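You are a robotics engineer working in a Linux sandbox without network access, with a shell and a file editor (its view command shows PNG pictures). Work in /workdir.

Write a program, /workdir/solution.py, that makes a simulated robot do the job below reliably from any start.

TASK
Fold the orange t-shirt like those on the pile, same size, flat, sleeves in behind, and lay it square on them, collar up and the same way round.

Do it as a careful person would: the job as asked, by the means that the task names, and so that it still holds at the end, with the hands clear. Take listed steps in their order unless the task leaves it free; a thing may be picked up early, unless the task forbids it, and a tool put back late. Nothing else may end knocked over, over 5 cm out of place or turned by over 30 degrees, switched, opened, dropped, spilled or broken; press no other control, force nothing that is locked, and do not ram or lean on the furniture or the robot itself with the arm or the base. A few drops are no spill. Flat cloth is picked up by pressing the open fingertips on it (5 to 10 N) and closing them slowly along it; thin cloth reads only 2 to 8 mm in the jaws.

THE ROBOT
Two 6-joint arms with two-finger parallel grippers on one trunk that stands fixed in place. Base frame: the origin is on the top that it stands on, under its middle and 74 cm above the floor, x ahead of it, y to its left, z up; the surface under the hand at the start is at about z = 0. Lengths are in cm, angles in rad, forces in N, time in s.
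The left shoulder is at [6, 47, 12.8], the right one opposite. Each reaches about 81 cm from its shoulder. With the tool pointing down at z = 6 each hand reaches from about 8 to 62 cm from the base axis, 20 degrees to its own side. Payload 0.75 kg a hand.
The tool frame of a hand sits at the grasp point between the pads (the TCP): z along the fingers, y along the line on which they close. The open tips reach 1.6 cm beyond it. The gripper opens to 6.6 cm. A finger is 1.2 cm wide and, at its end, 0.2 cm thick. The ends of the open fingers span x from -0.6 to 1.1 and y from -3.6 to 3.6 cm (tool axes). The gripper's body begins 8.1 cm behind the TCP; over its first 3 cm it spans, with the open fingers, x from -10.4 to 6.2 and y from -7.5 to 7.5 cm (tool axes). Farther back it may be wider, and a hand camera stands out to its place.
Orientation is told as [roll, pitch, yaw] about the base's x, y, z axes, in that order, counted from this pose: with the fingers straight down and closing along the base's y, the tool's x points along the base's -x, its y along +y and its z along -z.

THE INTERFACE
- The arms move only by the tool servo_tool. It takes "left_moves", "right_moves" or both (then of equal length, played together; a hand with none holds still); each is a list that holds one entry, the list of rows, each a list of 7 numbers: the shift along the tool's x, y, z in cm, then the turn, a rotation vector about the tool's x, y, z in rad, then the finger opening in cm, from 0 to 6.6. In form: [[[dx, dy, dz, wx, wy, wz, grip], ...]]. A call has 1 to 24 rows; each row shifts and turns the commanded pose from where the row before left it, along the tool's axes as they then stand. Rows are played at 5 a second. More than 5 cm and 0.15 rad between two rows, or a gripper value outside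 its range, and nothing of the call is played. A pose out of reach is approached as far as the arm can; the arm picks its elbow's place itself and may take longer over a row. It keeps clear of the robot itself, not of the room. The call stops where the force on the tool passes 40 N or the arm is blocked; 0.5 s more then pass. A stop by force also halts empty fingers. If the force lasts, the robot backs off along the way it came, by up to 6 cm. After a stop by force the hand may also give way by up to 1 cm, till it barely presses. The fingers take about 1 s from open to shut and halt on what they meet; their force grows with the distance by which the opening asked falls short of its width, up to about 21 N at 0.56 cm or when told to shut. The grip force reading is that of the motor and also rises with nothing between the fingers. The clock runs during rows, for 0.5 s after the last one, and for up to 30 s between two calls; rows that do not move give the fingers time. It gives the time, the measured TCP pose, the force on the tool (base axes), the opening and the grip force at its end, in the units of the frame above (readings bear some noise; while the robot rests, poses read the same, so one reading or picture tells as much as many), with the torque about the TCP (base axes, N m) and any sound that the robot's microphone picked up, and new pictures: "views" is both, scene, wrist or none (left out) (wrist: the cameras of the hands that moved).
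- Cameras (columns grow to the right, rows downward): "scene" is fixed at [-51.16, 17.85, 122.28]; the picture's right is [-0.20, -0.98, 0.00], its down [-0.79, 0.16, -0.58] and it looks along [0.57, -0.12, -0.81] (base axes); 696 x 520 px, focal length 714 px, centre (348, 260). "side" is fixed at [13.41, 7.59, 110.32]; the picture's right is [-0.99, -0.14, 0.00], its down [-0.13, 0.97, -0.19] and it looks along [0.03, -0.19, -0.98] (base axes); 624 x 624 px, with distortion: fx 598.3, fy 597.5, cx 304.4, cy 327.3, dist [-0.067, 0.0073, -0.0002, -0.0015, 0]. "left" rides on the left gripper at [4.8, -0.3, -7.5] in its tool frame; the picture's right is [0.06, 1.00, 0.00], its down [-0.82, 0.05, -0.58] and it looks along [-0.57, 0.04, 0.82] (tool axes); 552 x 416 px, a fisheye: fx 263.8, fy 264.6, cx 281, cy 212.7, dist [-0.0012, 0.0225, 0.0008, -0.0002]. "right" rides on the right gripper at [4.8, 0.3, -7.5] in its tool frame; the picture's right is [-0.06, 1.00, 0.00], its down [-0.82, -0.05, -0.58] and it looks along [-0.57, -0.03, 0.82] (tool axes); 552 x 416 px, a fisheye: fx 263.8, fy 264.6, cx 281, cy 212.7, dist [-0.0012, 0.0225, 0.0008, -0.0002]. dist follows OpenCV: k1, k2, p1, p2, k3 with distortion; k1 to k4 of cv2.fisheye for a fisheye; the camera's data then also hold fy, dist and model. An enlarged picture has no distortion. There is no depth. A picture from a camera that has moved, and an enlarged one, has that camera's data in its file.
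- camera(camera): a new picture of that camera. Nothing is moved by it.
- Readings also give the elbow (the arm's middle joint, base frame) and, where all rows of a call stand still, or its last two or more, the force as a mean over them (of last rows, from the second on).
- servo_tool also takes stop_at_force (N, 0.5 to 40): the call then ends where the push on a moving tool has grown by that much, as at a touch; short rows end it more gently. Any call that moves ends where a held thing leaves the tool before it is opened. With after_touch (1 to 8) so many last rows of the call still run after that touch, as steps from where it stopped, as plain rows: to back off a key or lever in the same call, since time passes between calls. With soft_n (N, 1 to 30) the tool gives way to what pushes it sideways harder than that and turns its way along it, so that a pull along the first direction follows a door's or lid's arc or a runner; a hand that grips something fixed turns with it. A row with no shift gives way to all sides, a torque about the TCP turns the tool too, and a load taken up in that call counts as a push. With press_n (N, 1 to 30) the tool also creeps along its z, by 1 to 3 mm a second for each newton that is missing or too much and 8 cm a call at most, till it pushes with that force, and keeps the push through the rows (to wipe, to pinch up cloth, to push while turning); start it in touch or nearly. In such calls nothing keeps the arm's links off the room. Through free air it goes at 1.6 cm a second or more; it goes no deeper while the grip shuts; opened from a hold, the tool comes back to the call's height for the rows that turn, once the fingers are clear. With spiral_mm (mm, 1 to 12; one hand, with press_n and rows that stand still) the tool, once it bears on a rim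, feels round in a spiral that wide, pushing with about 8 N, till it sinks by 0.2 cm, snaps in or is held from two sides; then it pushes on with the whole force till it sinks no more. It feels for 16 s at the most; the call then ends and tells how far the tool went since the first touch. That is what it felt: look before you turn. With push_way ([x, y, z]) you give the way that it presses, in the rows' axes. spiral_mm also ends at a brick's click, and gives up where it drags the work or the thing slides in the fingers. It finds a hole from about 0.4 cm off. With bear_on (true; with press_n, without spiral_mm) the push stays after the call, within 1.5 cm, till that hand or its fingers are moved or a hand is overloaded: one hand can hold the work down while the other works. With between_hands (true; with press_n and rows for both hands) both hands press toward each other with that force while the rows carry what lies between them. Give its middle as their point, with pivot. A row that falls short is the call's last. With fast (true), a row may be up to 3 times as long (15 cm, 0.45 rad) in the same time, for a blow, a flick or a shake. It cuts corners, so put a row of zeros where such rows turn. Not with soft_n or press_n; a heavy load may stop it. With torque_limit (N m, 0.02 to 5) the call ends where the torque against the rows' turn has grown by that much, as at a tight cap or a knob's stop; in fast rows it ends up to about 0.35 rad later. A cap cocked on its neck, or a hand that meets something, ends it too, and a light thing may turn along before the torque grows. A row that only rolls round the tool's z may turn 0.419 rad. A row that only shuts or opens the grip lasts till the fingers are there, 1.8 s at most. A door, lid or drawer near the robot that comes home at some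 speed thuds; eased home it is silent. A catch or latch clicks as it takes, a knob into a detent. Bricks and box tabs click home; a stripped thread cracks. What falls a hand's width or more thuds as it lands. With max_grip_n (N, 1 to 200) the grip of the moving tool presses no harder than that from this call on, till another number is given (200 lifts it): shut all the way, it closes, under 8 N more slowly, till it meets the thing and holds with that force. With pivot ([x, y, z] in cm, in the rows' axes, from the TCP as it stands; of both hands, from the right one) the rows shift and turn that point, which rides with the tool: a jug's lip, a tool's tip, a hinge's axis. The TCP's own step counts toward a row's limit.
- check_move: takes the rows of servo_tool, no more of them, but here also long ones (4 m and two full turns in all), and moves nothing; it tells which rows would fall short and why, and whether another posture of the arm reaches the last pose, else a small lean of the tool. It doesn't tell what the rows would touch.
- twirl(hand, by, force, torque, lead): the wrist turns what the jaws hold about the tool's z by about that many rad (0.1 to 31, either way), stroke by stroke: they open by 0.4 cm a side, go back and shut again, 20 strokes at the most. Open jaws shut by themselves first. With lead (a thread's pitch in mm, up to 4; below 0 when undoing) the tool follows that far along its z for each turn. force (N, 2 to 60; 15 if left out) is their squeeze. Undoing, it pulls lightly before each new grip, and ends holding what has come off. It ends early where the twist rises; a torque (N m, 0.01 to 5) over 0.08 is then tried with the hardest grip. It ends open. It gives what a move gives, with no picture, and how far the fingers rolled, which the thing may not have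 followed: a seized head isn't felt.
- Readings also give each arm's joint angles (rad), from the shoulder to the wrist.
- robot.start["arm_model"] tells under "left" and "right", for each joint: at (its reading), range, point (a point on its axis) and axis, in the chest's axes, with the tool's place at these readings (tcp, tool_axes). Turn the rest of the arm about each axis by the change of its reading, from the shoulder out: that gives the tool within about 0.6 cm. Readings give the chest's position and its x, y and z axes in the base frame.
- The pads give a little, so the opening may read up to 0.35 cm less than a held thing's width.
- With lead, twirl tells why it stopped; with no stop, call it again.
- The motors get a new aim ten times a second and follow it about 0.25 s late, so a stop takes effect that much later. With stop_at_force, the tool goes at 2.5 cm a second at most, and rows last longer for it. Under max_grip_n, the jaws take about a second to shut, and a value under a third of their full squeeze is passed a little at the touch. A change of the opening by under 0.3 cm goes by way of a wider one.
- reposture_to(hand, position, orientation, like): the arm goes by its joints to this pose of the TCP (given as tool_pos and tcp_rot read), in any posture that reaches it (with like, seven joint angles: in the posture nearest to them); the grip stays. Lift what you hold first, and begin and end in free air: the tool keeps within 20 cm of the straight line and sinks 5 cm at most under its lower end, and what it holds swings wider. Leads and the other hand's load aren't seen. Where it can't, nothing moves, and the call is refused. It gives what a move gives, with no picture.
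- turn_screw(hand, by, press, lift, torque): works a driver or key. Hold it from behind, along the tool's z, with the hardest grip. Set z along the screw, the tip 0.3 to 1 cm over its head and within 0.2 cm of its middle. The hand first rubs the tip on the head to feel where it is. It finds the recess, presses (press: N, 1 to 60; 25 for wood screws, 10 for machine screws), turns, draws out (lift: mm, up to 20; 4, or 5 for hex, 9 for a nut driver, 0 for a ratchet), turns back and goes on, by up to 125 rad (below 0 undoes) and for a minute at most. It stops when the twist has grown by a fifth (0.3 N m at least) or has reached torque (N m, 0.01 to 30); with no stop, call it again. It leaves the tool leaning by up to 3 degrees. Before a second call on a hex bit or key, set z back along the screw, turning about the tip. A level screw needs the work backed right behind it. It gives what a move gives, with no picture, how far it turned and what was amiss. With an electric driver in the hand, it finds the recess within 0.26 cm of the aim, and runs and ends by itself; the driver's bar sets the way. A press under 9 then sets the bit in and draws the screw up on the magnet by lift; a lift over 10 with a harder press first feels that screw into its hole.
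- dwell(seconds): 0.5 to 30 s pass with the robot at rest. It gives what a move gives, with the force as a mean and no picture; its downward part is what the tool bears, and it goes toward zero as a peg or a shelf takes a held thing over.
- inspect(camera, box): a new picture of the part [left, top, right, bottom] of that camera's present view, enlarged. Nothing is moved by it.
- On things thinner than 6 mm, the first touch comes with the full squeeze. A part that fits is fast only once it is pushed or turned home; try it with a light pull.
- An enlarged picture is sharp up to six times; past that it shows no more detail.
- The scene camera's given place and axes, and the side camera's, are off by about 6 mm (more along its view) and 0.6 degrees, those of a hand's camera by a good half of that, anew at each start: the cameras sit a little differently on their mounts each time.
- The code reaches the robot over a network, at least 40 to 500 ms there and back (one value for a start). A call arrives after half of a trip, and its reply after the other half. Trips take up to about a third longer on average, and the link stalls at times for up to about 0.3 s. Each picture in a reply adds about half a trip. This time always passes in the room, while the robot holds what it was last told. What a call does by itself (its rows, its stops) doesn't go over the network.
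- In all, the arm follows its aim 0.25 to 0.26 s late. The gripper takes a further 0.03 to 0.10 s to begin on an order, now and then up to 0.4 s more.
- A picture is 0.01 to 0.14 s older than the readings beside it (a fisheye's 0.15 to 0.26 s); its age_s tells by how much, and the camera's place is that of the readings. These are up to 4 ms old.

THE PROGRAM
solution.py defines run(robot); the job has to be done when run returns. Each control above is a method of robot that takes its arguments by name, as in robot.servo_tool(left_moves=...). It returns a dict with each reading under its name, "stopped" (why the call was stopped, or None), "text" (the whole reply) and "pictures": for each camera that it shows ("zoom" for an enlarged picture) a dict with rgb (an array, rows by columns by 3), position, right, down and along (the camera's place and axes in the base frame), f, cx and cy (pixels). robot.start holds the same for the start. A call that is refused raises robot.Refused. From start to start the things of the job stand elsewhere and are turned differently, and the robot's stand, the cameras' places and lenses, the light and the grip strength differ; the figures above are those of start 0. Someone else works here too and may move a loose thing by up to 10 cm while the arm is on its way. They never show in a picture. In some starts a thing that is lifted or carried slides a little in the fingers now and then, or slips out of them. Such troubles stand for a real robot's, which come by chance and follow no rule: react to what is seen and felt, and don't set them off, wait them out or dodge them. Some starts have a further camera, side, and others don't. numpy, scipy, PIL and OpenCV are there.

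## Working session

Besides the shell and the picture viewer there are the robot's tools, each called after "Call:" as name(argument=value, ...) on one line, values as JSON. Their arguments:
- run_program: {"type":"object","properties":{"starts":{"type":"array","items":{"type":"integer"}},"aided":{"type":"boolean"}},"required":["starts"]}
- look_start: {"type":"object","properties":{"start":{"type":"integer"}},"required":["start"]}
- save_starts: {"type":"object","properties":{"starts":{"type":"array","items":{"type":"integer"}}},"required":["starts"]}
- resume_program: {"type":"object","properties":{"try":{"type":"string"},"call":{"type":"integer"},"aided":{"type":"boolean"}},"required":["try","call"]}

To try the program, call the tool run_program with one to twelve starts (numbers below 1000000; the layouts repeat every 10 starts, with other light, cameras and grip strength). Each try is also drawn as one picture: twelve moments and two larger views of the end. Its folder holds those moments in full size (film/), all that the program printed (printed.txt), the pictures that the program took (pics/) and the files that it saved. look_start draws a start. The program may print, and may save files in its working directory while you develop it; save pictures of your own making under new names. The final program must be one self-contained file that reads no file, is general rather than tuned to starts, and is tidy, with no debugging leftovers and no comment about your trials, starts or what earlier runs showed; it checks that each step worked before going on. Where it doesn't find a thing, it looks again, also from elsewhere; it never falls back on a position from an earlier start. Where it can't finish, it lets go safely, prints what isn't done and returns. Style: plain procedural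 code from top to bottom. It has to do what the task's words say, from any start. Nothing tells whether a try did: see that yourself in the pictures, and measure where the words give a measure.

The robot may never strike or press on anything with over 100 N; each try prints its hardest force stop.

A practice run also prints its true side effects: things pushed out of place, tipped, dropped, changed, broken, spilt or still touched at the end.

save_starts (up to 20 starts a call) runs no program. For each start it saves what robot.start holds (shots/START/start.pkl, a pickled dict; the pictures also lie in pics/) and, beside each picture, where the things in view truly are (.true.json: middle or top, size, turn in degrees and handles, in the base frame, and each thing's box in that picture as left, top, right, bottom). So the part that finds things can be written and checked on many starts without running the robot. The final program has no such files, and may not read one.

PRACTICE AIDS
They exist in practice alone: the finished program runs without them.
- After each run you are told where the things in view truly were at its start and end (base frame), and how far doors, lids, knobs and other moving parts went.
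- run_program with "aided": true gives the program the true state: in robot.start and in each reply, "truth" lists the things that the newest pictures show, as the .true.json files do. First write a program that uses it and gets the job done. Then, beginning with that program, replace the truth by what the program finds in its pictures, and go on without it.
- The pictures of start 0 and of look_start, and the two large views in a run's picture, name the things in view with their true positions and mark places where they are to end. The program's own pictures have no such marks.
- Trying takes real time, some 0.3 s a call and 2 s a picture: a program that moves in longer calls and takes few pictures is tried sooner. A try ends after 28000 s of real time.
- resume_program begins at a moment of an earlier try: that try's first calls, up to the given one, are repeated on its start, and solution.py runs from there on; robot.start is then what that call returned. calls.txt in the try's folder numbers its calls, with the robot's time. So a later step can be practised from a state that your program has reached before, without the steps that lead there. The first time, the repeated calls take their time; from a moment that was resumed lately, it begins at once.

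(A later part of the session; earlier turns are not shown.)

```bash
cd /workdir && ls && wc -l src/*.py dev/*.py && cat src/a_head.py src/b_motion.py
```

```text
dev
fake.py
hv.py
last.sh
lib.py
mk.sh
mont.py
old
pics
raw.py
runs
shots
solution.py
src
start0
t.py
tv.py
v
   79 src/a_head.py
  118 src/b_motion.py
  133 src/c_vision.py
   60 src/d_model.py
   76 src/e_pile.py
  139 src/f_hands.py
  252 src/g_steps.py
  191 dev/base.py
   21 dev/dbg.py
   21 dev/e1.py
   11 dev/e2.py
   21 dev/e3.py
   51 dev/e4.py
  181 dev/e5.py
  167 dev/e6.py
   41 dev/e7.py
   86 dev/old_model.py
   13 dev/p1.py
 1661 total
"""Spread the orange t-shirt, fold it like those on the pile and lay it on them.

Lengths are in cm and angles in degrees. A hand's aim is the vector
[fingertip x, y, z, yaw, tilt of the fingers toward x, toward y, finger opening].
"""
import re

import cv2
import numpy as np
from scipy import ndimage, optimize
from scipy.spatial.transform import Rotation

HANDS = ("left", "right")
SHOULDER = {"left": np.array([6.0, 47.0, 12.8]), "right": np.array([6.0, -47.0, 12.8])}
FINGERS_DOWN = np.diag([-1.0, 1.0, -1.0])
TIP, OPEN = 1.6, 6.6
HAND_LENGTH, FOREARM, UPPER_ARM = 21.6, 30.0, 30.6
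HAND_HULL = np.array([[x, side * y, -9.7] for x, y in ((-12, 3), (-3, 7.5), (3, 7.5), (6.2, 1)) for side in (1, -1)])
MAX_SPAN, MAX_WRIST_BEND, MAX_TURN = 58.0, 2.1, 0.145
WALL_X, SHELF_X, SHELF_Z = 61.5, 45.5, 65.0
MAST = np.array([[np.clip((7 - z) / 3, -16.5, 0), 0, z] for z in np.arange(2, 72, 0.5)])
PILE_TOP, ROUNDED_EDGES = 4.2, 0.9
FRONT = np.array([47.0, 7.0])

# The table is mapped from above: rows run toward -x, columns toward -y.
MAP_X, MAP_Y, MAP_SHAPE, PX = 62.0, 62.0, (350, 520), 5

state = {}


class Setback(Exception):
    """A step did not work; the shirt has to be looked at again."""


# ---------------------------------------------------------------- geometry

def unit(v):
    return np.asarray(v, float) / (np.linalg.norm(v) + 1e-9)


def way(angle):
    return np.array([np.cos(np.radians(angle)), np.sin(np.radians(angle))])


def angle_of(v):
    return float(np.degrees(np.arctan2(v[1], v[0])))


def wrap(angle, period=360):
    return (angle + period / 2) % period - period / 2


def placed(points, frame):
    """Points of a frame (x, y, angle), in table coordinates."""
    return np.asarray(points, float) @ np.array([way(frame[2]), way(frame[2] + 90)]) + frame[:2]


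def within(points, frame):
    """Table points in the coordinates of a frame (x, y, angle)."""
    return (np.asarray(points, float) - frame[:2]) @ np.array([way(frame[2]), way(frame[2] + 90)]).T


def distance(a, b):
    return np.linalg.norm(np.asarray(a, float)[..., :2] - np.asarray(b, float)[..., :2], axis=-1)


def to_map(points):
    points = np.asarray(points, float)
    return np.stack([MAP_Y - points[..., 1], MAP_X - points[..., 0]], -1) * PX - 0.5


def from_map(pixels):
    pixels = (np.asarray(pixels, float) + 0.5) / PX
    return np.stack([MAP_X - pixels[..., 1], MAP_Y - pixels[..., 0]], -1)


GRID = from_map(np.stack(np.meshgrid(np.arange(MAP_SHAPE[1]), np.arange(MAP_SHAPE[0])), -1))


# ---------------------------------------------------------------- arms

def bearing(hand, point):
    return angle_of(np.asarray(point[:2]) - SHOULDER[hand][:2])


def tool_axes(yaw, tilts):
    tilts = np.radians(np.atleast_2d(tilts))
    tilted = Rotation.from_rotvec(np.c_[tilts[:, 1], -tilts[:, 0], np.zeros(len(tilts))])
    return tilted.as_matrix() @ (Rotation.from_euler("z", yaw, degrees=True).as_matrix() @ FINGERS_DOWN)


def workable_tilt(hand, aim, direction):
    """An aim's tilt, increased in a direction until the arm reaches it and the hand clears the wall."""
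    tilts = aim[4:6] + np.arange(0, 110, 0.5)[:, None] * direction
    axes = tool_axes(aim[3], tilts)
    wrist = aim[:3] - HAND_LENGTH * axes[:, :, 2] - SHOULDER[hand]
    span, out = np.linalg.norm(wrist, axis=1), np.linalg.norm(wrist[:, :2], axis=1)
    slope = np.arctan2(out, wrist[:, 2]) + np.arccos(
        np.clip((span ** 2 + FOREARM ** 2 - UPPER_ARM ** 2) / (2 * FOREARM * span), -1, 1))
    forearm = np.c_[wrist[:, :2] * (np.sin(slope) / out)[:, None], np.cos(slope)]
    bend = np.arccos(np.clip((forearm * axes[:, :, 2]).sum(1), -1, 1))
    excess = np.max([span - MAX_SPAN, 10 * (bend - MAX_WRIST_BEND),
                     aim[0] + (axes[:, 0] @ HAND_HULL.T).max(1) - WALL_X], axis=0)
    return tilts[np.argmin(np.maximum(excess, 0))]


def pose(hand, aim):
    axes = tool_axes(aim[3], workable_tilt(hand, aim, way(bearing(hand, aim))))[0]
    return aim[:3] - TIP * axes[:, 2], axes


def measured_pose(hand):
    reply = state["reply"]
    return np.array(reply[hand + "_tool_pos"]), Rotation.from_euler("xyz", reply[hand + "_tcp_rot"]).as_matrix() @ FINGERS_DOWN


def fingertip(hand):
    position, axes = measured_pose(hand)
    return position + TIP * axes[:, 2]


def holds(hand):
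    return state[hand][6] == 0 and state["reply"][hand + "_finger_gap"] > 0.08


def take_over(robot):
    state.update(robot=robot, reply=robot.start, commanded={}, shift={hand: np.zeros(2) for hand in HANDS})
    for hand in HANDS:
        position, axes = measured_pose(hand)
        state["commanded"][hand] = position + [0, 0, 0.5], axes
        tilt = unit(axes[:2, 2]) * np.degrees(np.arccos(np.clip(-axes[2, 2], -1, 1)))
        turned = FINGERS_DOWN @ tool_axes(0, tilt)[0].T @ axes
        yaw = bearing(hand, position) + wrap(angle_of(turned[:2, 1]) - 90 - bearing(hand, position))
        state[hand] = np.array([*fingertip(hand), yaw, *tilt, min(robot.start[hand + "_finger_gap"], OPEN)])


def at(point=(None, None), z=None, yaw=None, tilt=(None, None), grip=None):
    """An aim; what is left out stays as it is."""
    return np.array([*point[:2], z, yaw, *tilt, grip], float)


def rows_between(poses, aims):
    return np.array([[*(a.T @ (q - p)), *Rotation.from_matrix(a.T @ b).as_rotvec(), np.clip(aim[6], 0, OPEN)]
                     for (p, a), (q, b), aim in zip(poses, poses[1:], aims)])


def plan(stations, step):
    """Rows that lead the hands through the stations: for each row its station, and each hand's aim, pose and row."""
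    here = {hand: (state[hand], state["commanded"][hand]) for hand in stations[0]}
    planned = []
    for station in stations:
        goals = [station]
        while goals:
            ahead = {hand: (aim, pose(hand, aim)) for hand, aim in goals.pop().items()}
            rows = {hand: rows_between([here[hand][1], ahead[hand][1]], [ahead[hand][0]])[0] for hand in here}
            parts = max(max(np.linalg.norm(row[:3]) / step, np.linalg.norm(row[3:6]) / MAX_TURN) for row in rows.values())
            parts = int(np.ceil(parts))
            if parts > 1 and max(np.abs(ahead[hand][0] - here[hand][0]).max() for hand in here) > 0.8:
                goals += [{hand: here[hand][0] + (ahead[hand][0] - here[hand][0]) * k / parts for hand in here}
                          for k in range(parts, 0, -1)]
                continue
            parts = max(parts, 1)
            planned += [(station, ahead, {hand: [*(row[:6] / parts), row[6]] for hand, row in rows.items()})] * parts
            here = ahead
    return planned


def move(paths, step=4.8, views=None):
    """Lead each hand of paths through its list of aims, both in step."""
    stations, aims = [], {hand: state[hand] for hand in paths}
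    for i in range(max(len(path) for path in paths.values())):
        asked = {hand: path[min(i, len(path) - 1)] for hand, path in paths.items()}
        aims = {hand: np.where(np.isnan(asked[hand]), aims[hand], asked[hand]) for hand in paths}
        stations.append(aims)
    planned, stops = plan(stations, step), 0
    while planned:
        call = {hand + "_moves": [[[float(v) for v in rows[hand]] for _, _, rows in planned[:24]]] for hand in paths}
        if views and len(planned) <= 24:
            call["views"] = views
        reply = state["reply"] = state["robot"].servo_tool(**call)
        stopped_in = re.search(r"row (\d+)", reply["stopped"] or "")
        done = int(np.clip(int(stopped_in.group(1)) if stopped_in else 24, 1, len(planned)))
        station, reached, _ = planned[done - 1]
        planned = planned[done:]
        for hand in paths:
            state[hand], state["commanded"][hand] = reached[hand][0].copy(), reached[hand][1]
        log(reply, paths)  #dbg
        if reply["stopped"]:
            stops += 1
            for hand in paths:
                state[hand][:3], state["commanded"][hand] = fingertip(hand), measured_pose(hand)
            if stops > 2 or "left the tool" not in reply["stopped"]:
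                raise Setback(reply["stopped"])
            planned = plan(stations[[s is station for s in stations].index(True):], step)
```

```bash
cd /workdir && cat src/c_vision.py src/d_model.py src/e_pile.py
```

```text
# ---------------------------------------------------------------- pictures

def project(camera, points):
    """Pixels at which a camera shows points of the base frame."""
    rays = np.asarray(points, float) - np.asarray(camera["position"])
    x, y, z = (rays @ np.asarray(camera[axis]) for axis in ("right", "down", "along"))
    k = camera.get("dist")
    if camera.get("model") == "fisheye":
        r = np.hypot(x, y) + 1e-9
        t = np.arctan2(r, z)
        scale = t * np.polyval([k[3], k[2], k[1], k[0], 1], t * t) / r
        u, v = x * scale, y * scale
    else:
        u, v = x / np.maximum(z, 1e-3), y / np.maximum(z, 1e-3)
        if k is not None:
            r2 = np.minimum(u * u + v * v, 2)
            scale = np.polyval([k[4], k[1], k[0], 1], r2)
            u, v = (u * scale + 2 * k[2] * u * v + k[3] * (r2 + 2 * u * u),
                    v * scale + 2 * k[3] * u * v + k[2] * (r2 + 2 * v * v))
    return np.stack([camera["cx"] + camera["f"] * u, camera["cy"] + camera.get("fy", camera["f"]) * v], -1)


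def channels(view):
    return cv2.GaussianBlur(view, (3, 3), 0).astype(np.float32).transpose(2, 0, 1)


def orange(view):
    r, g, b = channels(view)
    return (r > 1.38 * g + 4) & (r > 1.8 * b + 4)


def yellow(view):
    r, g, b = channels(view)
    return (g > 1.45 * b + 4) & (r > g) & ~orange(view)


def shirt_colours(view):
    return orange(view) | yellow(view)


def pile_colour(view):
    """What has the colour of the largest dyed thing that is not orange."""
    colours = channels(view).transpose(1, 2, 0) + 4
    tint = np.log(colours) - np.log(colours).mean(-1, keepdims=True)
    tint -= np.median(tint[colours.min(-1) >= np.quantile(colours.min(-1), 0.8)], axis=0)
    strength = np.linalg.norm(tint, axis=-1)
    dyed = opened((strength > 0.3) & (tint[..., 0] < 0.1) & (colours.max(-1) > 40), 0.6)
    if not dyed.any():
        return dyed
    own = np.median(tint[largest_blob(dyed)], axis=0)
    return opened(dyed & (tint @ unit(own) > 0.93 * strength) & (strength > 0.55 * np.linalg.norm(own)), 0.6)


def disc(radius):
    size = 2 * int(round(radius * PX)) + 1
    return cv2.getStructuringElement(cv2.MORPH_ELLIPSE, (size, size))


def opened(mask, radius):
    return cv2.morphologyEx(mask.astype(np.uint8), cv2.MORPH_OPEN, disc(radius)) > 0


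def widened(mask, radius):
    return cv2.dilate(mask.astype(np.uint8), disc(radius)) > 0


def shifted(mask, shift):
    return ndimage.shift(mask, -np.asarray(shift) * PX, order=0)


def hull(mask):
    filled = np.zeros(mask.shape, np.uint8)
    if mask.any():
        cv2.fillConvexPoly(filled, cv2.convexHull(cv2.findNonZero(mask.astype(np.uint8))), 1)
    return filled > 0


def largest_blob(mask):
    mask = cv2.morphologyEx(mask.astype(np.uint8), cv2.MORPH_CLOSE, disc(0.4))
    contours = cv2.findContours(mask, cv2.RETR_EXTERNAL, cv2.CHAIN_APPROX_NONE)[0]
    blob = np.zeros(mask.shape, np.uint8)
    if contours:
        cv2.drawContours(blob, [max(contours, key=cv2.contourArea)], 0, 1, -1)
    return blob > 0


def outline(mask):
    contours = cv2.findContours(mask.astype(np.uint8), cv2.RETR_EXTERNAL, cv2.CHAIN_APPROX_NONE)[0]
    return from_map(max(contours, key=cv2.contourArea)[:, 0])


def area(mask):
    return mask.sum() / PX ** 2


def inward(mask, point, radius=4.0):
    """The direction from a point on the outline into the cloth."""
    return unit(GRID[mask & (distance(GRID, point) < radius)].mean(0) - point)


def top_view(name, camera, height):
    """A picture redrawn on the table map, true for things at the given height, and where nothing hides these."""
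    eye = np.asarray(camera["position"])
    rays = np.dstack([GRID, np.full(MAP_SHAPE, height)]) - eye
    view = cv2.remap(np.ascontiguousarray(camera["rgb"]), project(camera, eye + rays).astype(np.float32), None, cv2.INTER_LINEAR)
    if name in HANDS:
        position, axes = measured_pose(name)
        eye, rays = (eye - position) @ axes, rays @ axes
        at_tips = eye + rays * ((TIP - eye[2]) / np.maximum(rays[..., 2:], 1e-3))
        hidden = (at_tips[..., 0] < 1.0) & (np.abs(at_tips[..., 1]) > state["reply"][name + "_finger_gap"] / 2 - 0.6)
    else:
        behind = (eye[0] + rays[..., 0] * (1 - SHELF_Z / eye[2]) > SHELF_X).astype(np.uint8)
        for point in MAST[MAST[:, 2] < 0.8 * eye[2]]:
            scale = (eye[2] - height) / (eye[2] - point[2])
            cv2.circle(behind, to_map(eye + scale * (point - eye)).astype(int).tolist(), int(2.6 * scale * PX), 1, -1)
        hidden = behind > 0
    colours = channels(view)
    light = colours.max(0)
    dark = (light < 0.35 * np.quantile(light, 0.9)) & (np.ptp(colours, axis=0) < 0.35 * light + 6)
    return view, ~hidden & ~widened(opened(dark, 0.8), 0.6)


def offset(mask, known, other, weight, reach=4):
    """How far a second view of a thing lies from the first, and the weighted area on which they still differ."""
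    def overlap(first, second):
        return cv2.matchTemplate(np.pad(first, reach * PX).astype(np.float32), (second * weight).astype(np.float32), cv2.TM_CCORR)

    mismatch = (overlap(mask & known, ~other) + overlap(~mask & known, other)) / PX ** 2
    shifts = np.stack(np.indices(mismatch.shape), -1) / PX - reach
    best = np.unravel_index(np.argmin(mismatch + 0.25 * (shifts ** 2).sum(-1)), mismatch.shape)
    return shifts[best], float(mismatch[best])


# ---------------------------------------------------------------- the shirt's shape

# The flat shirt in its own frame: x toward the collar; the other side is the mirror image.
NECK, SEAM, CUFF, UNDER_CUFF, ARMPIT, HEM = np.array(
    [[21.5, 5.4], [15.7, 15.6], [10.5, 24.7], [3.5, 19.6], [3.8, 15.6], [-21.3, 15.6]])
MIRROR = np.array([1.0, -1.0])
BODY = np.array([NECK, SEAM, HEM, HEM * MIRROR, SEAM * MIRROR, NECK * MIRROR])
SLEEVE = np.array([SEAM, CUFF, UNDER_CUFF, ARMPIT])


def fit_flat(mask, guess, sleeves, counts=True):
    """The frame near a guess in which the flat shirt best explains a mask, and the area left unexplained.

    sleeves tells how surely these lie spread out, counts which part of the map is compared.
    """
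    seen, weight = (cv2.resize(np.broadcast_to(m, MAP_SHAPE).astype(np.float32), None, fx=0.5, fy=0.5, interpolation=cv2.INTER_AREA)
                    for m in (mask, counts))

    def misfit(frame):
        expected = np.zeros_like(seen)
        for part, sureness in ((SLEEVE, sleeves), (SLEEVE * MIRROR, sleeves), (BODY, 1.0)):
            cv2.fillConvexPoly(expected, np.round((to_map(placed(part, frame)) - 0.5) * 8).astype(np.int32), sureness, shift=4)
        return float((weight * (expected * (1 - seen) + seen * (expected == 0))).sum()) * 4 / PX ** 2

    for _ in range(2):
        best = optimize.minimize(misfit, guess, method="Nelder-Mead", options={
            "initial_simplex": np.vstack([guess, guess + np.diag([3, 3, 8])]), "maxfev": 120, "xatol": 0.05, "fatol": 0.1})
        guess = best.x
    return best.x, best.fun


def fit_hem(mask):
    """The frame (x outward) of the edge that looks most like the hem, and the area left unexplained."""
    points = GRID[::2, ::2][mask[::2, ::2]]
    fits = []
    for angle in range(-50, 51, 2):
        x, y = within(points, (0, 0, angle)).T
        edge = np.quantile(x, 0.99) + 0.2
        band = y[x > edge - 12]
        misfit = 24 * HEM[1] + (len(band) - 2 * (np.abs(band - band.mean()) < HEM[1]).sum()) * 4 / PX ** 2
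        fits.append((np.array([*placed([edge, band.mean()], np.array([0, 0, angle])), angle]), misfit))
    return min(fits, key=lambda fit: fit[1])


def farthest(mask, frame, direction, among=None):
    """The point of the outline that lies farthest in a direction; all in the coordinates of a frame."""
    points = within(outline(mask), frame)
    if among is not None and among(*points.T).any():
        points = points[among(*points.T)]
    return points[np.argmax(points @ direction)]


def side_edge(mask, frame, along, side):
    return farthest(mask, frame, (0, side), lambda x, y: np.abs(x - along) < 0.7)[1]


def top_edge(mask, frame, across):
    return farthest(mask, frame, (1, 0), lambda x, y: np.abs(y - across) < 0.4)[0]


def box_around(mask, angle=None):
    """The frame, length and width of the smallest rectangle around a mask; x is near the angle or along the longer side."""
    middle, (length, width), turn = cv2.minAreaRect(outline(mask).astype(np.float32))
    if angle is None:
        angle = turn + 90 * (length < width)
    if abs(wrap(turn - angle, 180)) > 45:
        length, width = width, length
    return np.array([*middle, angle + wrap(turn - angle, 90)]), length, width


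# ---------------------------------------------------------------- looking

def fixed_cameras():
    """The fixed cameras, the one that shows the work best coming first."""
    pictures = state["robot"].start["pictures"]
    work = (np.abs(GRID - [34, 6]) < [25, 32]).all(-1)
    return sorted((name for name in ("side", "scene") if name in pictures),
                  key=lambda name: top_view(name, pictures[name], 0)[1][work].mean() + 0.25 * (name == "side"), reverse=True)


def survey(colours, height, what):
    """Map a thing by its colours, from more and more places until all of it has been seen."""
    found, known = np.zeros(MAP_SHAPE, bool), np.zeros(MAP_SHAPE, bool)
    holding = [fingertip(hand) for hand in HANDS if holds(hand)]
    matters = np.all([distance(GRID, point) > radius for point, radius in
                      [((0, 0), 7), *[(point, 13) for point in SHOULDER.values()], *[(point, 18) for point in holding]]], axis=0)
    missing = found
    for source in state["cameras"] + ([] if holding else [(32, 20), (32, -14)]):
        name = source
        if source not in state["cameras"]:
            spot = GRID[largest_blob(missing)].mean(0) if missing.any() else np.array(source)
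            spot = np.clip(spot, (18, -28), (48, 30))
            name = "left" if spot[1] > 0 else "right"
            move({name: [at(z=28, grip=OPEN), at(spot, yaw=bearing(name, spot), tilt=(0, 0)), at()]})
        reply = state["robot"].camera(camera=name)
        keep(state.pop("label", "more"), reply)  #dbg
        view, free = top_view(name, reply["pictures"][name], height)
        if name in HANDS:
            step_aside([name])
        part = opened(colours(view) & free, 0.2)
        if found.any():
            shift, _ = offset(found, known, part, free & widened(missing, 8))
            part, free = shifted(part, -shift), shifted(free, -shift)
        else:
            state["view"] = view
        found, known = found | part & ~known, known | free
        pieces = ndimage.label(widened(found, 0.4) | ~known)[0]
        thing = found & np.isin(pieces, pieces[largest_blob(found) & found][:1])
        mask = largest_blob(thing | hull(thing) & ~known)
        missing = widened(mask, 1.0) & ~known & matters
        if area(mask) > 120 and area(missing) < 4:
            break
    if area(mask) < 120:
        raise Setback(f"{what} is nowhere to be seen")
    return mask


def find_shirt(height=0.7):
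    return survey(shirt_colours, height, "the orange shirt")


def shows_print(shirt):
    """Whether the print on the shirt's front was in the latest view."""
    return area(opened(yellow(state["view"]), 0.6) & shirt) > 6


def find_pile():
    """The top shirt of the pile: its frame (x toward the collar, where it is narrower), size and outline."""
    mask = survey(pile_colour, PILE_TOP - 0.5, "the pile")
    frame, length, width = box_around(mask)
    along = within(GRID[mask], frame)[:, 0]
    frame[2] = wrap(frame[2] + 180 * ((along > length / 2 - 2).sum() > (along < 2 - length / 2).sum()))
    say("pile", frame, length, width)  #dbg
    return {"frame": frame, "length": length + ROUNDED_EDGES, "width": width + ROUNDED_EDGES, "mask": mask}
```

```bash
cd /workdir && cat src/f_hands.py
```

```text
# ---------------------------------------------------------------- handling cloth

def off_pile(points):
    """How far points lie outside the pile."""
    pile = state["pile"]
    return (np.abs(within(points, pile["frame"])) - [pile["length"] / 2, pile["width"] / 2]).max(-1)


def ground(point, margin=0.0):
    return PILE_TOP * (off_pile(point[:2]) < margin)


def nearest_yaw(hand, point, yaw, period=180):
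    return bearing(hand, point) + wrap(yaw - bearing(hand, point), period)


def reach(hand, point):
    return distance(point, SHOULDER[hand])


def grip_pose(hand, point, yaw, tilt=(0, 0)):
    """The yaw and the least tilt that reach a point of the table with both fingertips level."""
    ahead = nearest_yaw(hand, point, yaw)
    lean = bearing(hand, point) + np.clip(ahead - bearing(hand, point), -45, 45)
    yaw += (lean - ahead) * (reach(hand, point) > 56)
    return yaw, workable_tilt(hand, at(point + 1.5 * way(bearing(hand, point)), 0, yaw, tilt, 0), way(lean))


def hover(spots, shirt, height):
    """Bring the hands over their spots; their own cameras tell where the cloth lies, and whether it still does as mapped."""
    paths = {}
    for hand, (point, *stance) in spots.items():
        low = ground(point) + height + 4.5
        clear = max(low + 4, ground(point, 6) + 7)
        paths[hand] = [at(z=max(clear, state[hand][2])), at(point + state["shift"][hand], clear, *grip_pose(hand, point, *stance), OPEN),
                       at(z=low), at()]
    move(paths, views="wrist")
    keep("hover", spots=spots, mask=shirt, shift=dict(state["shift"]))  #dbg
    for hand, (point, *_) in spots.items():
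        view, free = top_view(hand, state["reply"]["pictures"][hand], ground(point) + height)
        weight = free * np.exp(-distance(GRID, point + state["shift"][hand]) ** 2 / 50)
        more, mismatch = offset(shifted(shirt, state["shift"][hand]), np.ones(MAP_SHAPE, bool), shirt_colours(view), weight)
        say("shift", hand, state["shift"][hand] + more, "mismatch", mismatch, "of", float(weight.sum() / PX ** 2))  #dbg
        if mismatch > 10 or np.linalg.norm(more) > 3.5:
            return False
        state["shift"][hand] = state["shift"][hand] + more
    return True


def pinch(points, gap, height, firmer):
    """Press the open fingertips on the cloth and close them along it."""
    goals = {hand: point + state["shift"][hand] for hand, point in points.items()}
    aims = {hand: goal - 0.4 * way(bearing(hand, goal)) for hand, goal in goals.items()}
    for _ in range(2):
        move({hand: [at(aim, ground(points[hand]) + z, grip=gap) for z in (height + 2.2, height + 0.7, 0.65 - reach(hand, aim) / 65)]
              for hand, aim in aims.items()})
        aims = {hand: aim + goals[hand] - fingertip(hand)[:2] for hand, aim in aims.items() if distance(fingertip(hand), goals[hand]) > 1.0}
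        if not aims:
            break
    depths = {hand: fingertip(hand)[2] - 0.1 - (1 + firmer) * reach(hand, goal) / 80 for hand, goal in goals.items()}
    move({hand: [at(z=depth, grip=grip) for grip in np.linspace(gap, 0, 4)] for hand, depth in depths.items()})
    return all(holds(hand) for hand in points)


def grasp(choose, shirt, gap=4.0, height=0.3):
    """Pinch the shirt at the spots (point, yaw, tilt) that choose picks from its outline; look again after a miss."""
    for attempt in range(4):
        spots = choose(shirt)
        if hover(spots, shirt, height) or attempt > 0:
            if pinch({hand: spot[0] for hand, spot in spots.items()}, min(gap + 0.7 * attempt, OPEN), height, 0.2 * attempt):
                return
        let_go(spots)
        step_aside(spots)
        shirt = find_shirt()
    raise Setback("the fingers caught no cloth")


def held_point(hand):
    """The point of the map that a hand holds."""
    return fingertip(hand)[:2] - state["shift"][hand]


def carry(paths, step=4.8):
    move(paths, step)
    if not all(holds(hand) for hand in paths):
        raise Setback("the cloth slipped out of the fingers")


def let_go(hands):
    """Open the hands and draw them off the cloth along their fingers."""
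    paths = {}
    for hand in hands:
        back = [state[hand][:3] - length * state["commanded"][hand][1][:, 2] for length in (1.8, 5.5)]
        paths[hand] = [at(grip=max(3.5, state[hand][6]))] + [at(point, point[2]) for point in back] + [at(z=max(back[1][2], 12))]
    move(paths)


def step_aside(hands=HANDS):
    rest = {"left": (27, 54), "right": (30, -38)}
    move({hand: [at(rest[hand], 26, bearing(hand, rest[hand]), (0, 0))] for hand in hands})


def pair(middle, direction, span):
    """Where the two hands stand, side by side across a direction."""
    return {"left": middle + span / 2 * way(direction + 90), "right": middle - span / 2 * way(direction + 90)}


def stretch(middle, direction, spans):
    """Part the hands by stages until the cloth between them is taut; gives the span that keeps it nearly so."""
    for span in spans:
        carry({hand: [at(point)] for hand, point in pair(middle, direction, span).items()})
        lag = span - distance(fingertip("left"), fingertip("right"))
        if lag > 2.1:
            return span - 2 * lag + 2.5
    return span - 1


def lay(ends, direction, track):
    """Lay hanging cloth out behind the hands, which travel in a direction; a track lists the way left to go, height and tilt."""
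    carry({hand: [at(end - left * way(direction), max(z, ground(end - left * way(direction), 5) + 2.3), tilt=tilt * way(direction))
                  for left, z, tilt in track] for hand, end in ends.items()})


def fold_over(ends, height, tilts, high=False):
    """Swing the held edge over to its ends, tilting the hands on the way."""
    paths = {}
    for hand, end in ends.items():
        start, end = state[hand].copy(), end + state["shift"][hand]
        length = distance(start, end)
        if high:
            track = [(0.2, 0.45 * length + 1), (0.7, 0.7 * length + 1.2), (1.1, 0.55 * length + 1), (1.06, height + 1.5), (1, height)]
        else:
            track = [((1 - np.cos(a)) / 2, 0.5 + (height - 0.5) * a / np.pi + (0.38 * length + 0.8) * np.sin(a))
                     for a in np.linspace(0, np.pi, 7)[1:]]
        paths[hand] = [at(start[:2] + part * (end - start[:2]), z, tilt=start[4:6] + min(part, 1) * (tilts[hand] - start[4:6]))
                       for part, z in track]
    move(paths, step=4)
```

```bash
cd /workdir && cat src/g_steps.py
```

```text
# ---------------------------------------------------------------- spreading the shirt

def loose_tip(shirt):
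    """A spot for the left hand on a part that stands out, to the right if possible, and not at the pile's edge."""
    points = outline(shirt)
    points = points[(off_pile(points) > 4) & (distance(points, (0, 0)) > 17) & (points[:, 0] < 57)
                    & (np.abs(reach("left", points) - 45) < 24)]
    if len(points):
        tip = points[np.argmax(distance(points, GRID[shirt].mean(0)) + points @ (0.1, -0.25))]
        point = tip + 2 * inward(shirt, tip)
        return {"left": (point, nearest_yaw("left", point, angle_of(point - tip)))}
    points = GRID[shirt & (off_pile(GRID) < -4) & (distance(GRID, (0, 0)) > 17)]
    if not len(points):
        raise Setback("the shirt lies out of reach")
    point = points[np.argmin(reach("left", points) - 0.5 * points[:, 0])]
    return {"left": (point, bearing("left", point))}


def far_end(shirt):
    points = outline(shirt)
    tip = points[np.argmax(distance(points, state["left"]))]
    point = tip + 2 * inward(shirt, tip)
    return {"right": (point, nearest_yaw("right", point, angle_of(point - tip), 90))}


def free_cuff(shirt):
    """The cuff that sticks out when the shirt was laid down by its other cuff and a hem corner."""
    beyond = GRID[..., 0] > 37
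    fits = [fit_flat(shirt, np.array([33, GRID[shirt].mean(0)[1], angle]), 1.0, beyond) for angle in (45, -45)]
    frame, misfit = min(fits, key=lambda fit: fit[1])
    say("cuff", frame, misfit)  #dbg
    if misfit > 85:
        raise Setback("no sleeve came free")
    hand, side = ("right", -1) if frame[2] > 0 else ("left", 1)
    points = outline(shirt)
    tip = points[np.argmin(distance(points, placed([5, 23.5 * side], frame)))]
    point = tip + 2 * inward(shirt, tip)
    return {hand: (point, bearing(hand, point))}


def shows_hem(shirt):
    hem, misfit = fit_hem(shirt)
    say("hem", hem, misfit)  #dbg
    return misfit < 32 and abs(hem[2]) < 40


def lay_in_front(spans, track):
    """Hang the shirt between the hands and lay it down with its lower end pointing away."""
    carry({hand: [at(z=16), at(point, track[0][1] + 3, yaw, (0, 0))] for (hand, point), yaw in zip(pair(FRONT, 0, spans[0] - 6).items(), (-55, 55))})
    span = stretch(FRONT, 0, spans)
    say("span", span)  #dbg
    lay(pair(np.array([30, FRONT[1]]), 0, span - 1.5), 180, track)


def shake_out():
    """Work from corner to corner until the shirt lies on its front with the hem spread out."""
    state["label"] = "start"  #dbg
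    grasp(loose_tip, find_shirt(), gap=5, height=1.0)
    state["shift"]["right"] = state["shift"]["left"]
    start = state["left"][:2]
    carry({"left": [at(start + 0.2 * (FRONT - start), 22), at([38, 12], 42), at([43, -6], 50, -50, (0, 0)), at([45, 2], 43),
                    at([46, 20], 18), at([46, 36], 3, -30, 30 * way(-15))]})
    state["label"] = "dragged"  #dbg
    grasp(far_end, find_shirt())
    lay_in_front((43, 47, 50, 53), [(24, 30, 0), (24, 27, 0), (19, 22, 0), (12.5, 14, 0), (4, 4.5, 0), (1, 2, 0)])
    state["label"] = "diag"  #dbg
    shirt = find_shirt()
    if not shows_hem(shirt):
        let_go(free_cuff(shirt))
        grasp(free_cuff, shirt)
        lay_in_front((41, 44), [(20, 37, 0)] * 3 + [(20, 34, 0), (1, 17, 0), (-3, 8, 0), (-4, 2, 0)])
    let_go(HANDS)
    step_aside()
    state["label"] = "rect"  #dbg
    shirt = find_shirt()
    if not shows_hem(shirt) or shows_print(shirt):
        raise Setback("the shirt did not open out on its front")
    return shirt


def folding_places():
    """Frames for laying the shirt out clear of everything, and for folding it within reach of both hands."""
    frames = np.stack(np.meshgrid(np.arange(30, 40, 0.5), np.arange(10, 32, 0.5), np.arange(140, 166, 2.0)), -1).reshape(-1, 3)

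    def spots(*points):
        points = np.array(points, float)
        return frames[:, None, :2] + points[:, :1] * way(frames[:, 2]).T[:, None] + points[:, 1:] * way(frames[:, 2] + 90).T[:, None]

    def cost(*lacks):
        return sum(np.maximum(lack.max(-1), 0) ** 2 for lack in lacks)

    room = cost(2 * (spots([-24, -7], HEM * MIRROR)[..., 0] - 58), 8 - distance(spots(CUFF, SEAM), (0, 0)),
                15 - reach("left", spots(NECK, NECK * MIRROR, SEAM * MIRROR)))
    laying = cost(1.5 * (1.5 - off_pile(spots(*np.linspace(SEAM, HEM, 12)))), 1.5 * (2.5 - off_pile(spots(CUFF, UNDER_CUFF))),
                  reach("right", spots([-20, 14])) - 66)
    folding = cost(reach("right", spots([19, 7.5], [-21, 7.5])) - 66, 19 - reach("left", spots([19, -7.5])),
                   3 - off_pile(spots(*np.linspace([19, 9.5], [-21, 9.5], 12))))
    both = np.argmin(room + laying + folding + 0.01 * frames[:, 1])
    if (room + laying + folding)[both] < 9:
        return frames[both], frames[both]
    second = frames[np.argmin(room + folding + 0.02 * frames[:, 1])]
    return frames[np.argmin(room + laying + 0.02 * (distance(frames, second) - 6) ** 2 + 0.025 * (frames[:, 2] - second[2]) ** 2)], second


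def hem_corners(shirt):
    hem, _ = fit_hem(shirt)
    spots = {}
    for hand, side in (("left", 1), ("right", -1)):
        across = side_edge(shirt, hem, -4, side) - 2 * side
        spots[hand] = placed([top_edge(shirt, hem, across) - 0.8, across], hem), hem[2] + 90
    return spots


def edge_spot(shirt, frame, along, side, inset):
    """A spot for the left hand on a side edge of the shirt."""
    return {"left": (placed([along, side_edge(shirt, frame, along, side) - side * inset], frame), frame[2] - 180)}


def flat_shirt(place):
    state["label"] = "flat"  #dbg
    shirt = find_shirt()
    frame, misfit = fit_flat(shirt, place, 0.2)
    say("flat", frame, misfit)  #dbg
    if misfit > 220 or shows_print(shirt):
        raise Setback("the shirt did not lie flat on its front")
    return shirt, frame


def lay_flat(shirt):
    """Hang the shirt by its hem corners and lay it out on its front, beside the pile."""
    place, second = folding_places()
    say("places", place, second)  #dbg
    state["place"], state["second"] = place, second  #dbg
    back = place[2] - 180
    grasp(hem_corners, shirt)
    span = distance(fingertip("left"), fingertip("right"))
    middle = placed([0, 0], place)
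    carry({hand: [at(state[hand][:2] - (10, 0), 16), at(state[hand][:2] - (14, 0), 40), at(point, 47, back + 90, (0, 0))]
           for hand, point in pair(middle, back, span).items()})
    span = max(stretch(middle, back, (28.5, 30)), span)
    say("span", span)  #dbg
    lay(pair(placed([-20, 0], place), back, span), back,
        [(left, 46, 0) for left in (22, 25, 29, 33, 36, 37.5, 38, 38, 38)] + [(38, 43, 0), (33, 38, 0), (19, 22.5, 0), (3, 4.5, 25), (0, 2, 25)])
    if distance(place, second) > 0:
        return draw_closer(place, second)
    let_go(HANDS)
    step_aside()
    return flat_shirt(place)


def draw_closer(place, second):
    """Slide the shirt up to the pile by the hem corner still held and by the sleeve, which is folded in to make room."""
    let_go(["left"])
    step_aside(["left"])
    shirt, frame = flat_shirt(place)
    grasp(lambda shirt: edge_spot(shirt, frame, 7, 1, 0.9), shirt)
    goals = {hand: placed(within(held_point(hand), frame), second) + state["shift"][hand] for hand in HANDS}
    carry({hand: [at(z=z, tilt=(0, 0)), at(goals[hand], yaw=state[hand][3] + second[2] - frame[2])]
           for hand, z in (("left", 7), ("right", 2.5))}, step=2.5)
    let_go(["right"])
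    step_aside(["right"])
    state["label"] = "shifted"  #dbg
    frame, misfit = fit_flat(find_shirt(), second, 0.2, within(GRID, second)[..., 1] < 5)
    say("shifted", frame, misfit)  #dbg
    fold_held_edge(frame, within(held_point("left"), frame) + (0, 1.3), state["pile"]["width"] / 2 + 0.4, False)
    state["label"] = "sleeve1"  #dbg
    return find_shirt(), frame


# ---------------------------------------------------------------- folding

def fold_held_edge(frame, point, line, high):
    say("pinched at", point, "line", line)  #dbg
    lean = state["left"][4:6] + 35 * np.sign(line) * way(frame[2] + 90)
    fold_over({"left": placed([point[0], 2 * line - point[1]], frame)}, 2.0, {"left": lean}, high)
    if not high: keep("over", state["robot"].camera(camera="side"))  #dbg
    let_go(["left"])
    step_aside(["left"])


def fold_in(shirt, frame, along, side, line, inset, high):
    """Fold one point of a side edge in over a line along the shirt."""
    for _ in range(3):
        if side * side_edge(shirt, frame, along, side) < line + 2.2:
            return shirt
        grasp(lambda shirt: edge_spot(shirt, frame, along, side, inset), shirt)
        fold_held_edge(frame, within(held_point("left"), frame), side * line, high)
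        state["label"] = ("hem" if high else "sleeve") + str(side)  #dbg
        shirt = find_shirt()
        side_edges(shirt, frame)  #dbg
    raise Setback("a side would not fold in")


def side_edges(shirt, frame):
    along = np.arange(-16.0, 15, 3)
    edges = np.array([[side_edge(shirt, frame, x, side) for x in along] for side in (1, -1)])
    say("profile", edges[0], edges[1])  #dbg
    return along, edges


def fold_sides(shirt, frame):
    """Fold both sides in, sleeve first, so that a strip as wide as the pile remains."""
    closeup("zflat", frame, 28)  #dbg
    half = state["pile"]["width"] / 2
    for side in (1, -1):
        for corner in (False, True):
            along = farthest(shirt, frame, (-1, side), lambda x, y: x < -8)[0] + 3 if corner else 7.0
            line = half + (0.0 if corner else 0.4)
            if side < 0:
                line += np.clip(0.6 * (half - 0.6 - side_edge(shirt, frame, along, 1)), -1, 1)
            shirt = fold_in(shirt, frame, along, side, line, 0.4 if corner else 0.9, corner)
    closeup("zstrip", frame, 24)  #dbg
    along, edges = side_edges(shirt, frame)
    if np.abs(edges[0] - edges[1] - 2 * half).max() > 4:
        raise Setback("the sides did not fold straight")
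    slope, middle = np.polyfit(along, edges.mean(0), 1)
    return shirt, np.array([*placed([0, middle], frame), frame[2] + np.degrees(slope)])


def shoulders(shirt, frame):
    points = {}
    top = farthest(shirt, frame, (1, 0))[0]
    for hand, side in (("left", -1), ("right", 1)):
        across = side_edge(shirt, frame, top - 4.5, side) - 1.2 * side
        points[hand] = placed([max(top_edge(shirt, frame, across), top - 3) - 1.3, across], frame)
    yaw = frame[2] - 90 if reach("left", points["left"]) > 21 else bearing("left", points["left"]) + 135
    return {"left": (points["left"], yaw), "right": (points["right"], frame[2] - 90, 30 * way(frame[2] - 90))}


def fold_in_half(shirt, frame):
    """Bring the shoulders down to the hem, which turns the collar up."""
    crease = farthest(shirt, frame, (1, 0))[0] - state["pile"]["length"] + 0.5
    grasp(lambda shirt: shoulders(shirt, frame), shirt, height=0.4)
    held = {hand: within(held_point(hand), frame) for hand in HANDS}
    say("pinched at", *held.values(), "crease", crease)  #dbg
    fold_over({hand: placed([2 * crease - x, y], frame) for hand, (x, y) in held.items()}, 2.5,
              {"left": np.zeros(2), "right": 24 * way(frame[2] - 90) + 15 * way(frame[2])})
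    keep("over", state["robot"].camera(camera="side"))  #dbg
    if not all(holds(hand) for hand in HANDS):
        raise Setback("a shoulder slipped out of the fingers")
    if START % 2:  #dbg
        move({hand: [at(grip=4), at(state[hand][:2] - 3 * way(frame[2]))] for hand in HANDS}, step=1.5)  #dbg
    let_go(HANDS)
    step_aside()
    state["label"] = "half"  #dbg
    shirt = find_shirt(1.2)
    frame, length, width = box_around(shirt, frame[2] - 180)
    say("half", frame, length, width, "fill", 100 * area(shirt) / length / width)  #dbg
    closeup("zhalf", frame, 17)  #dbg
    return shirt, frame
```

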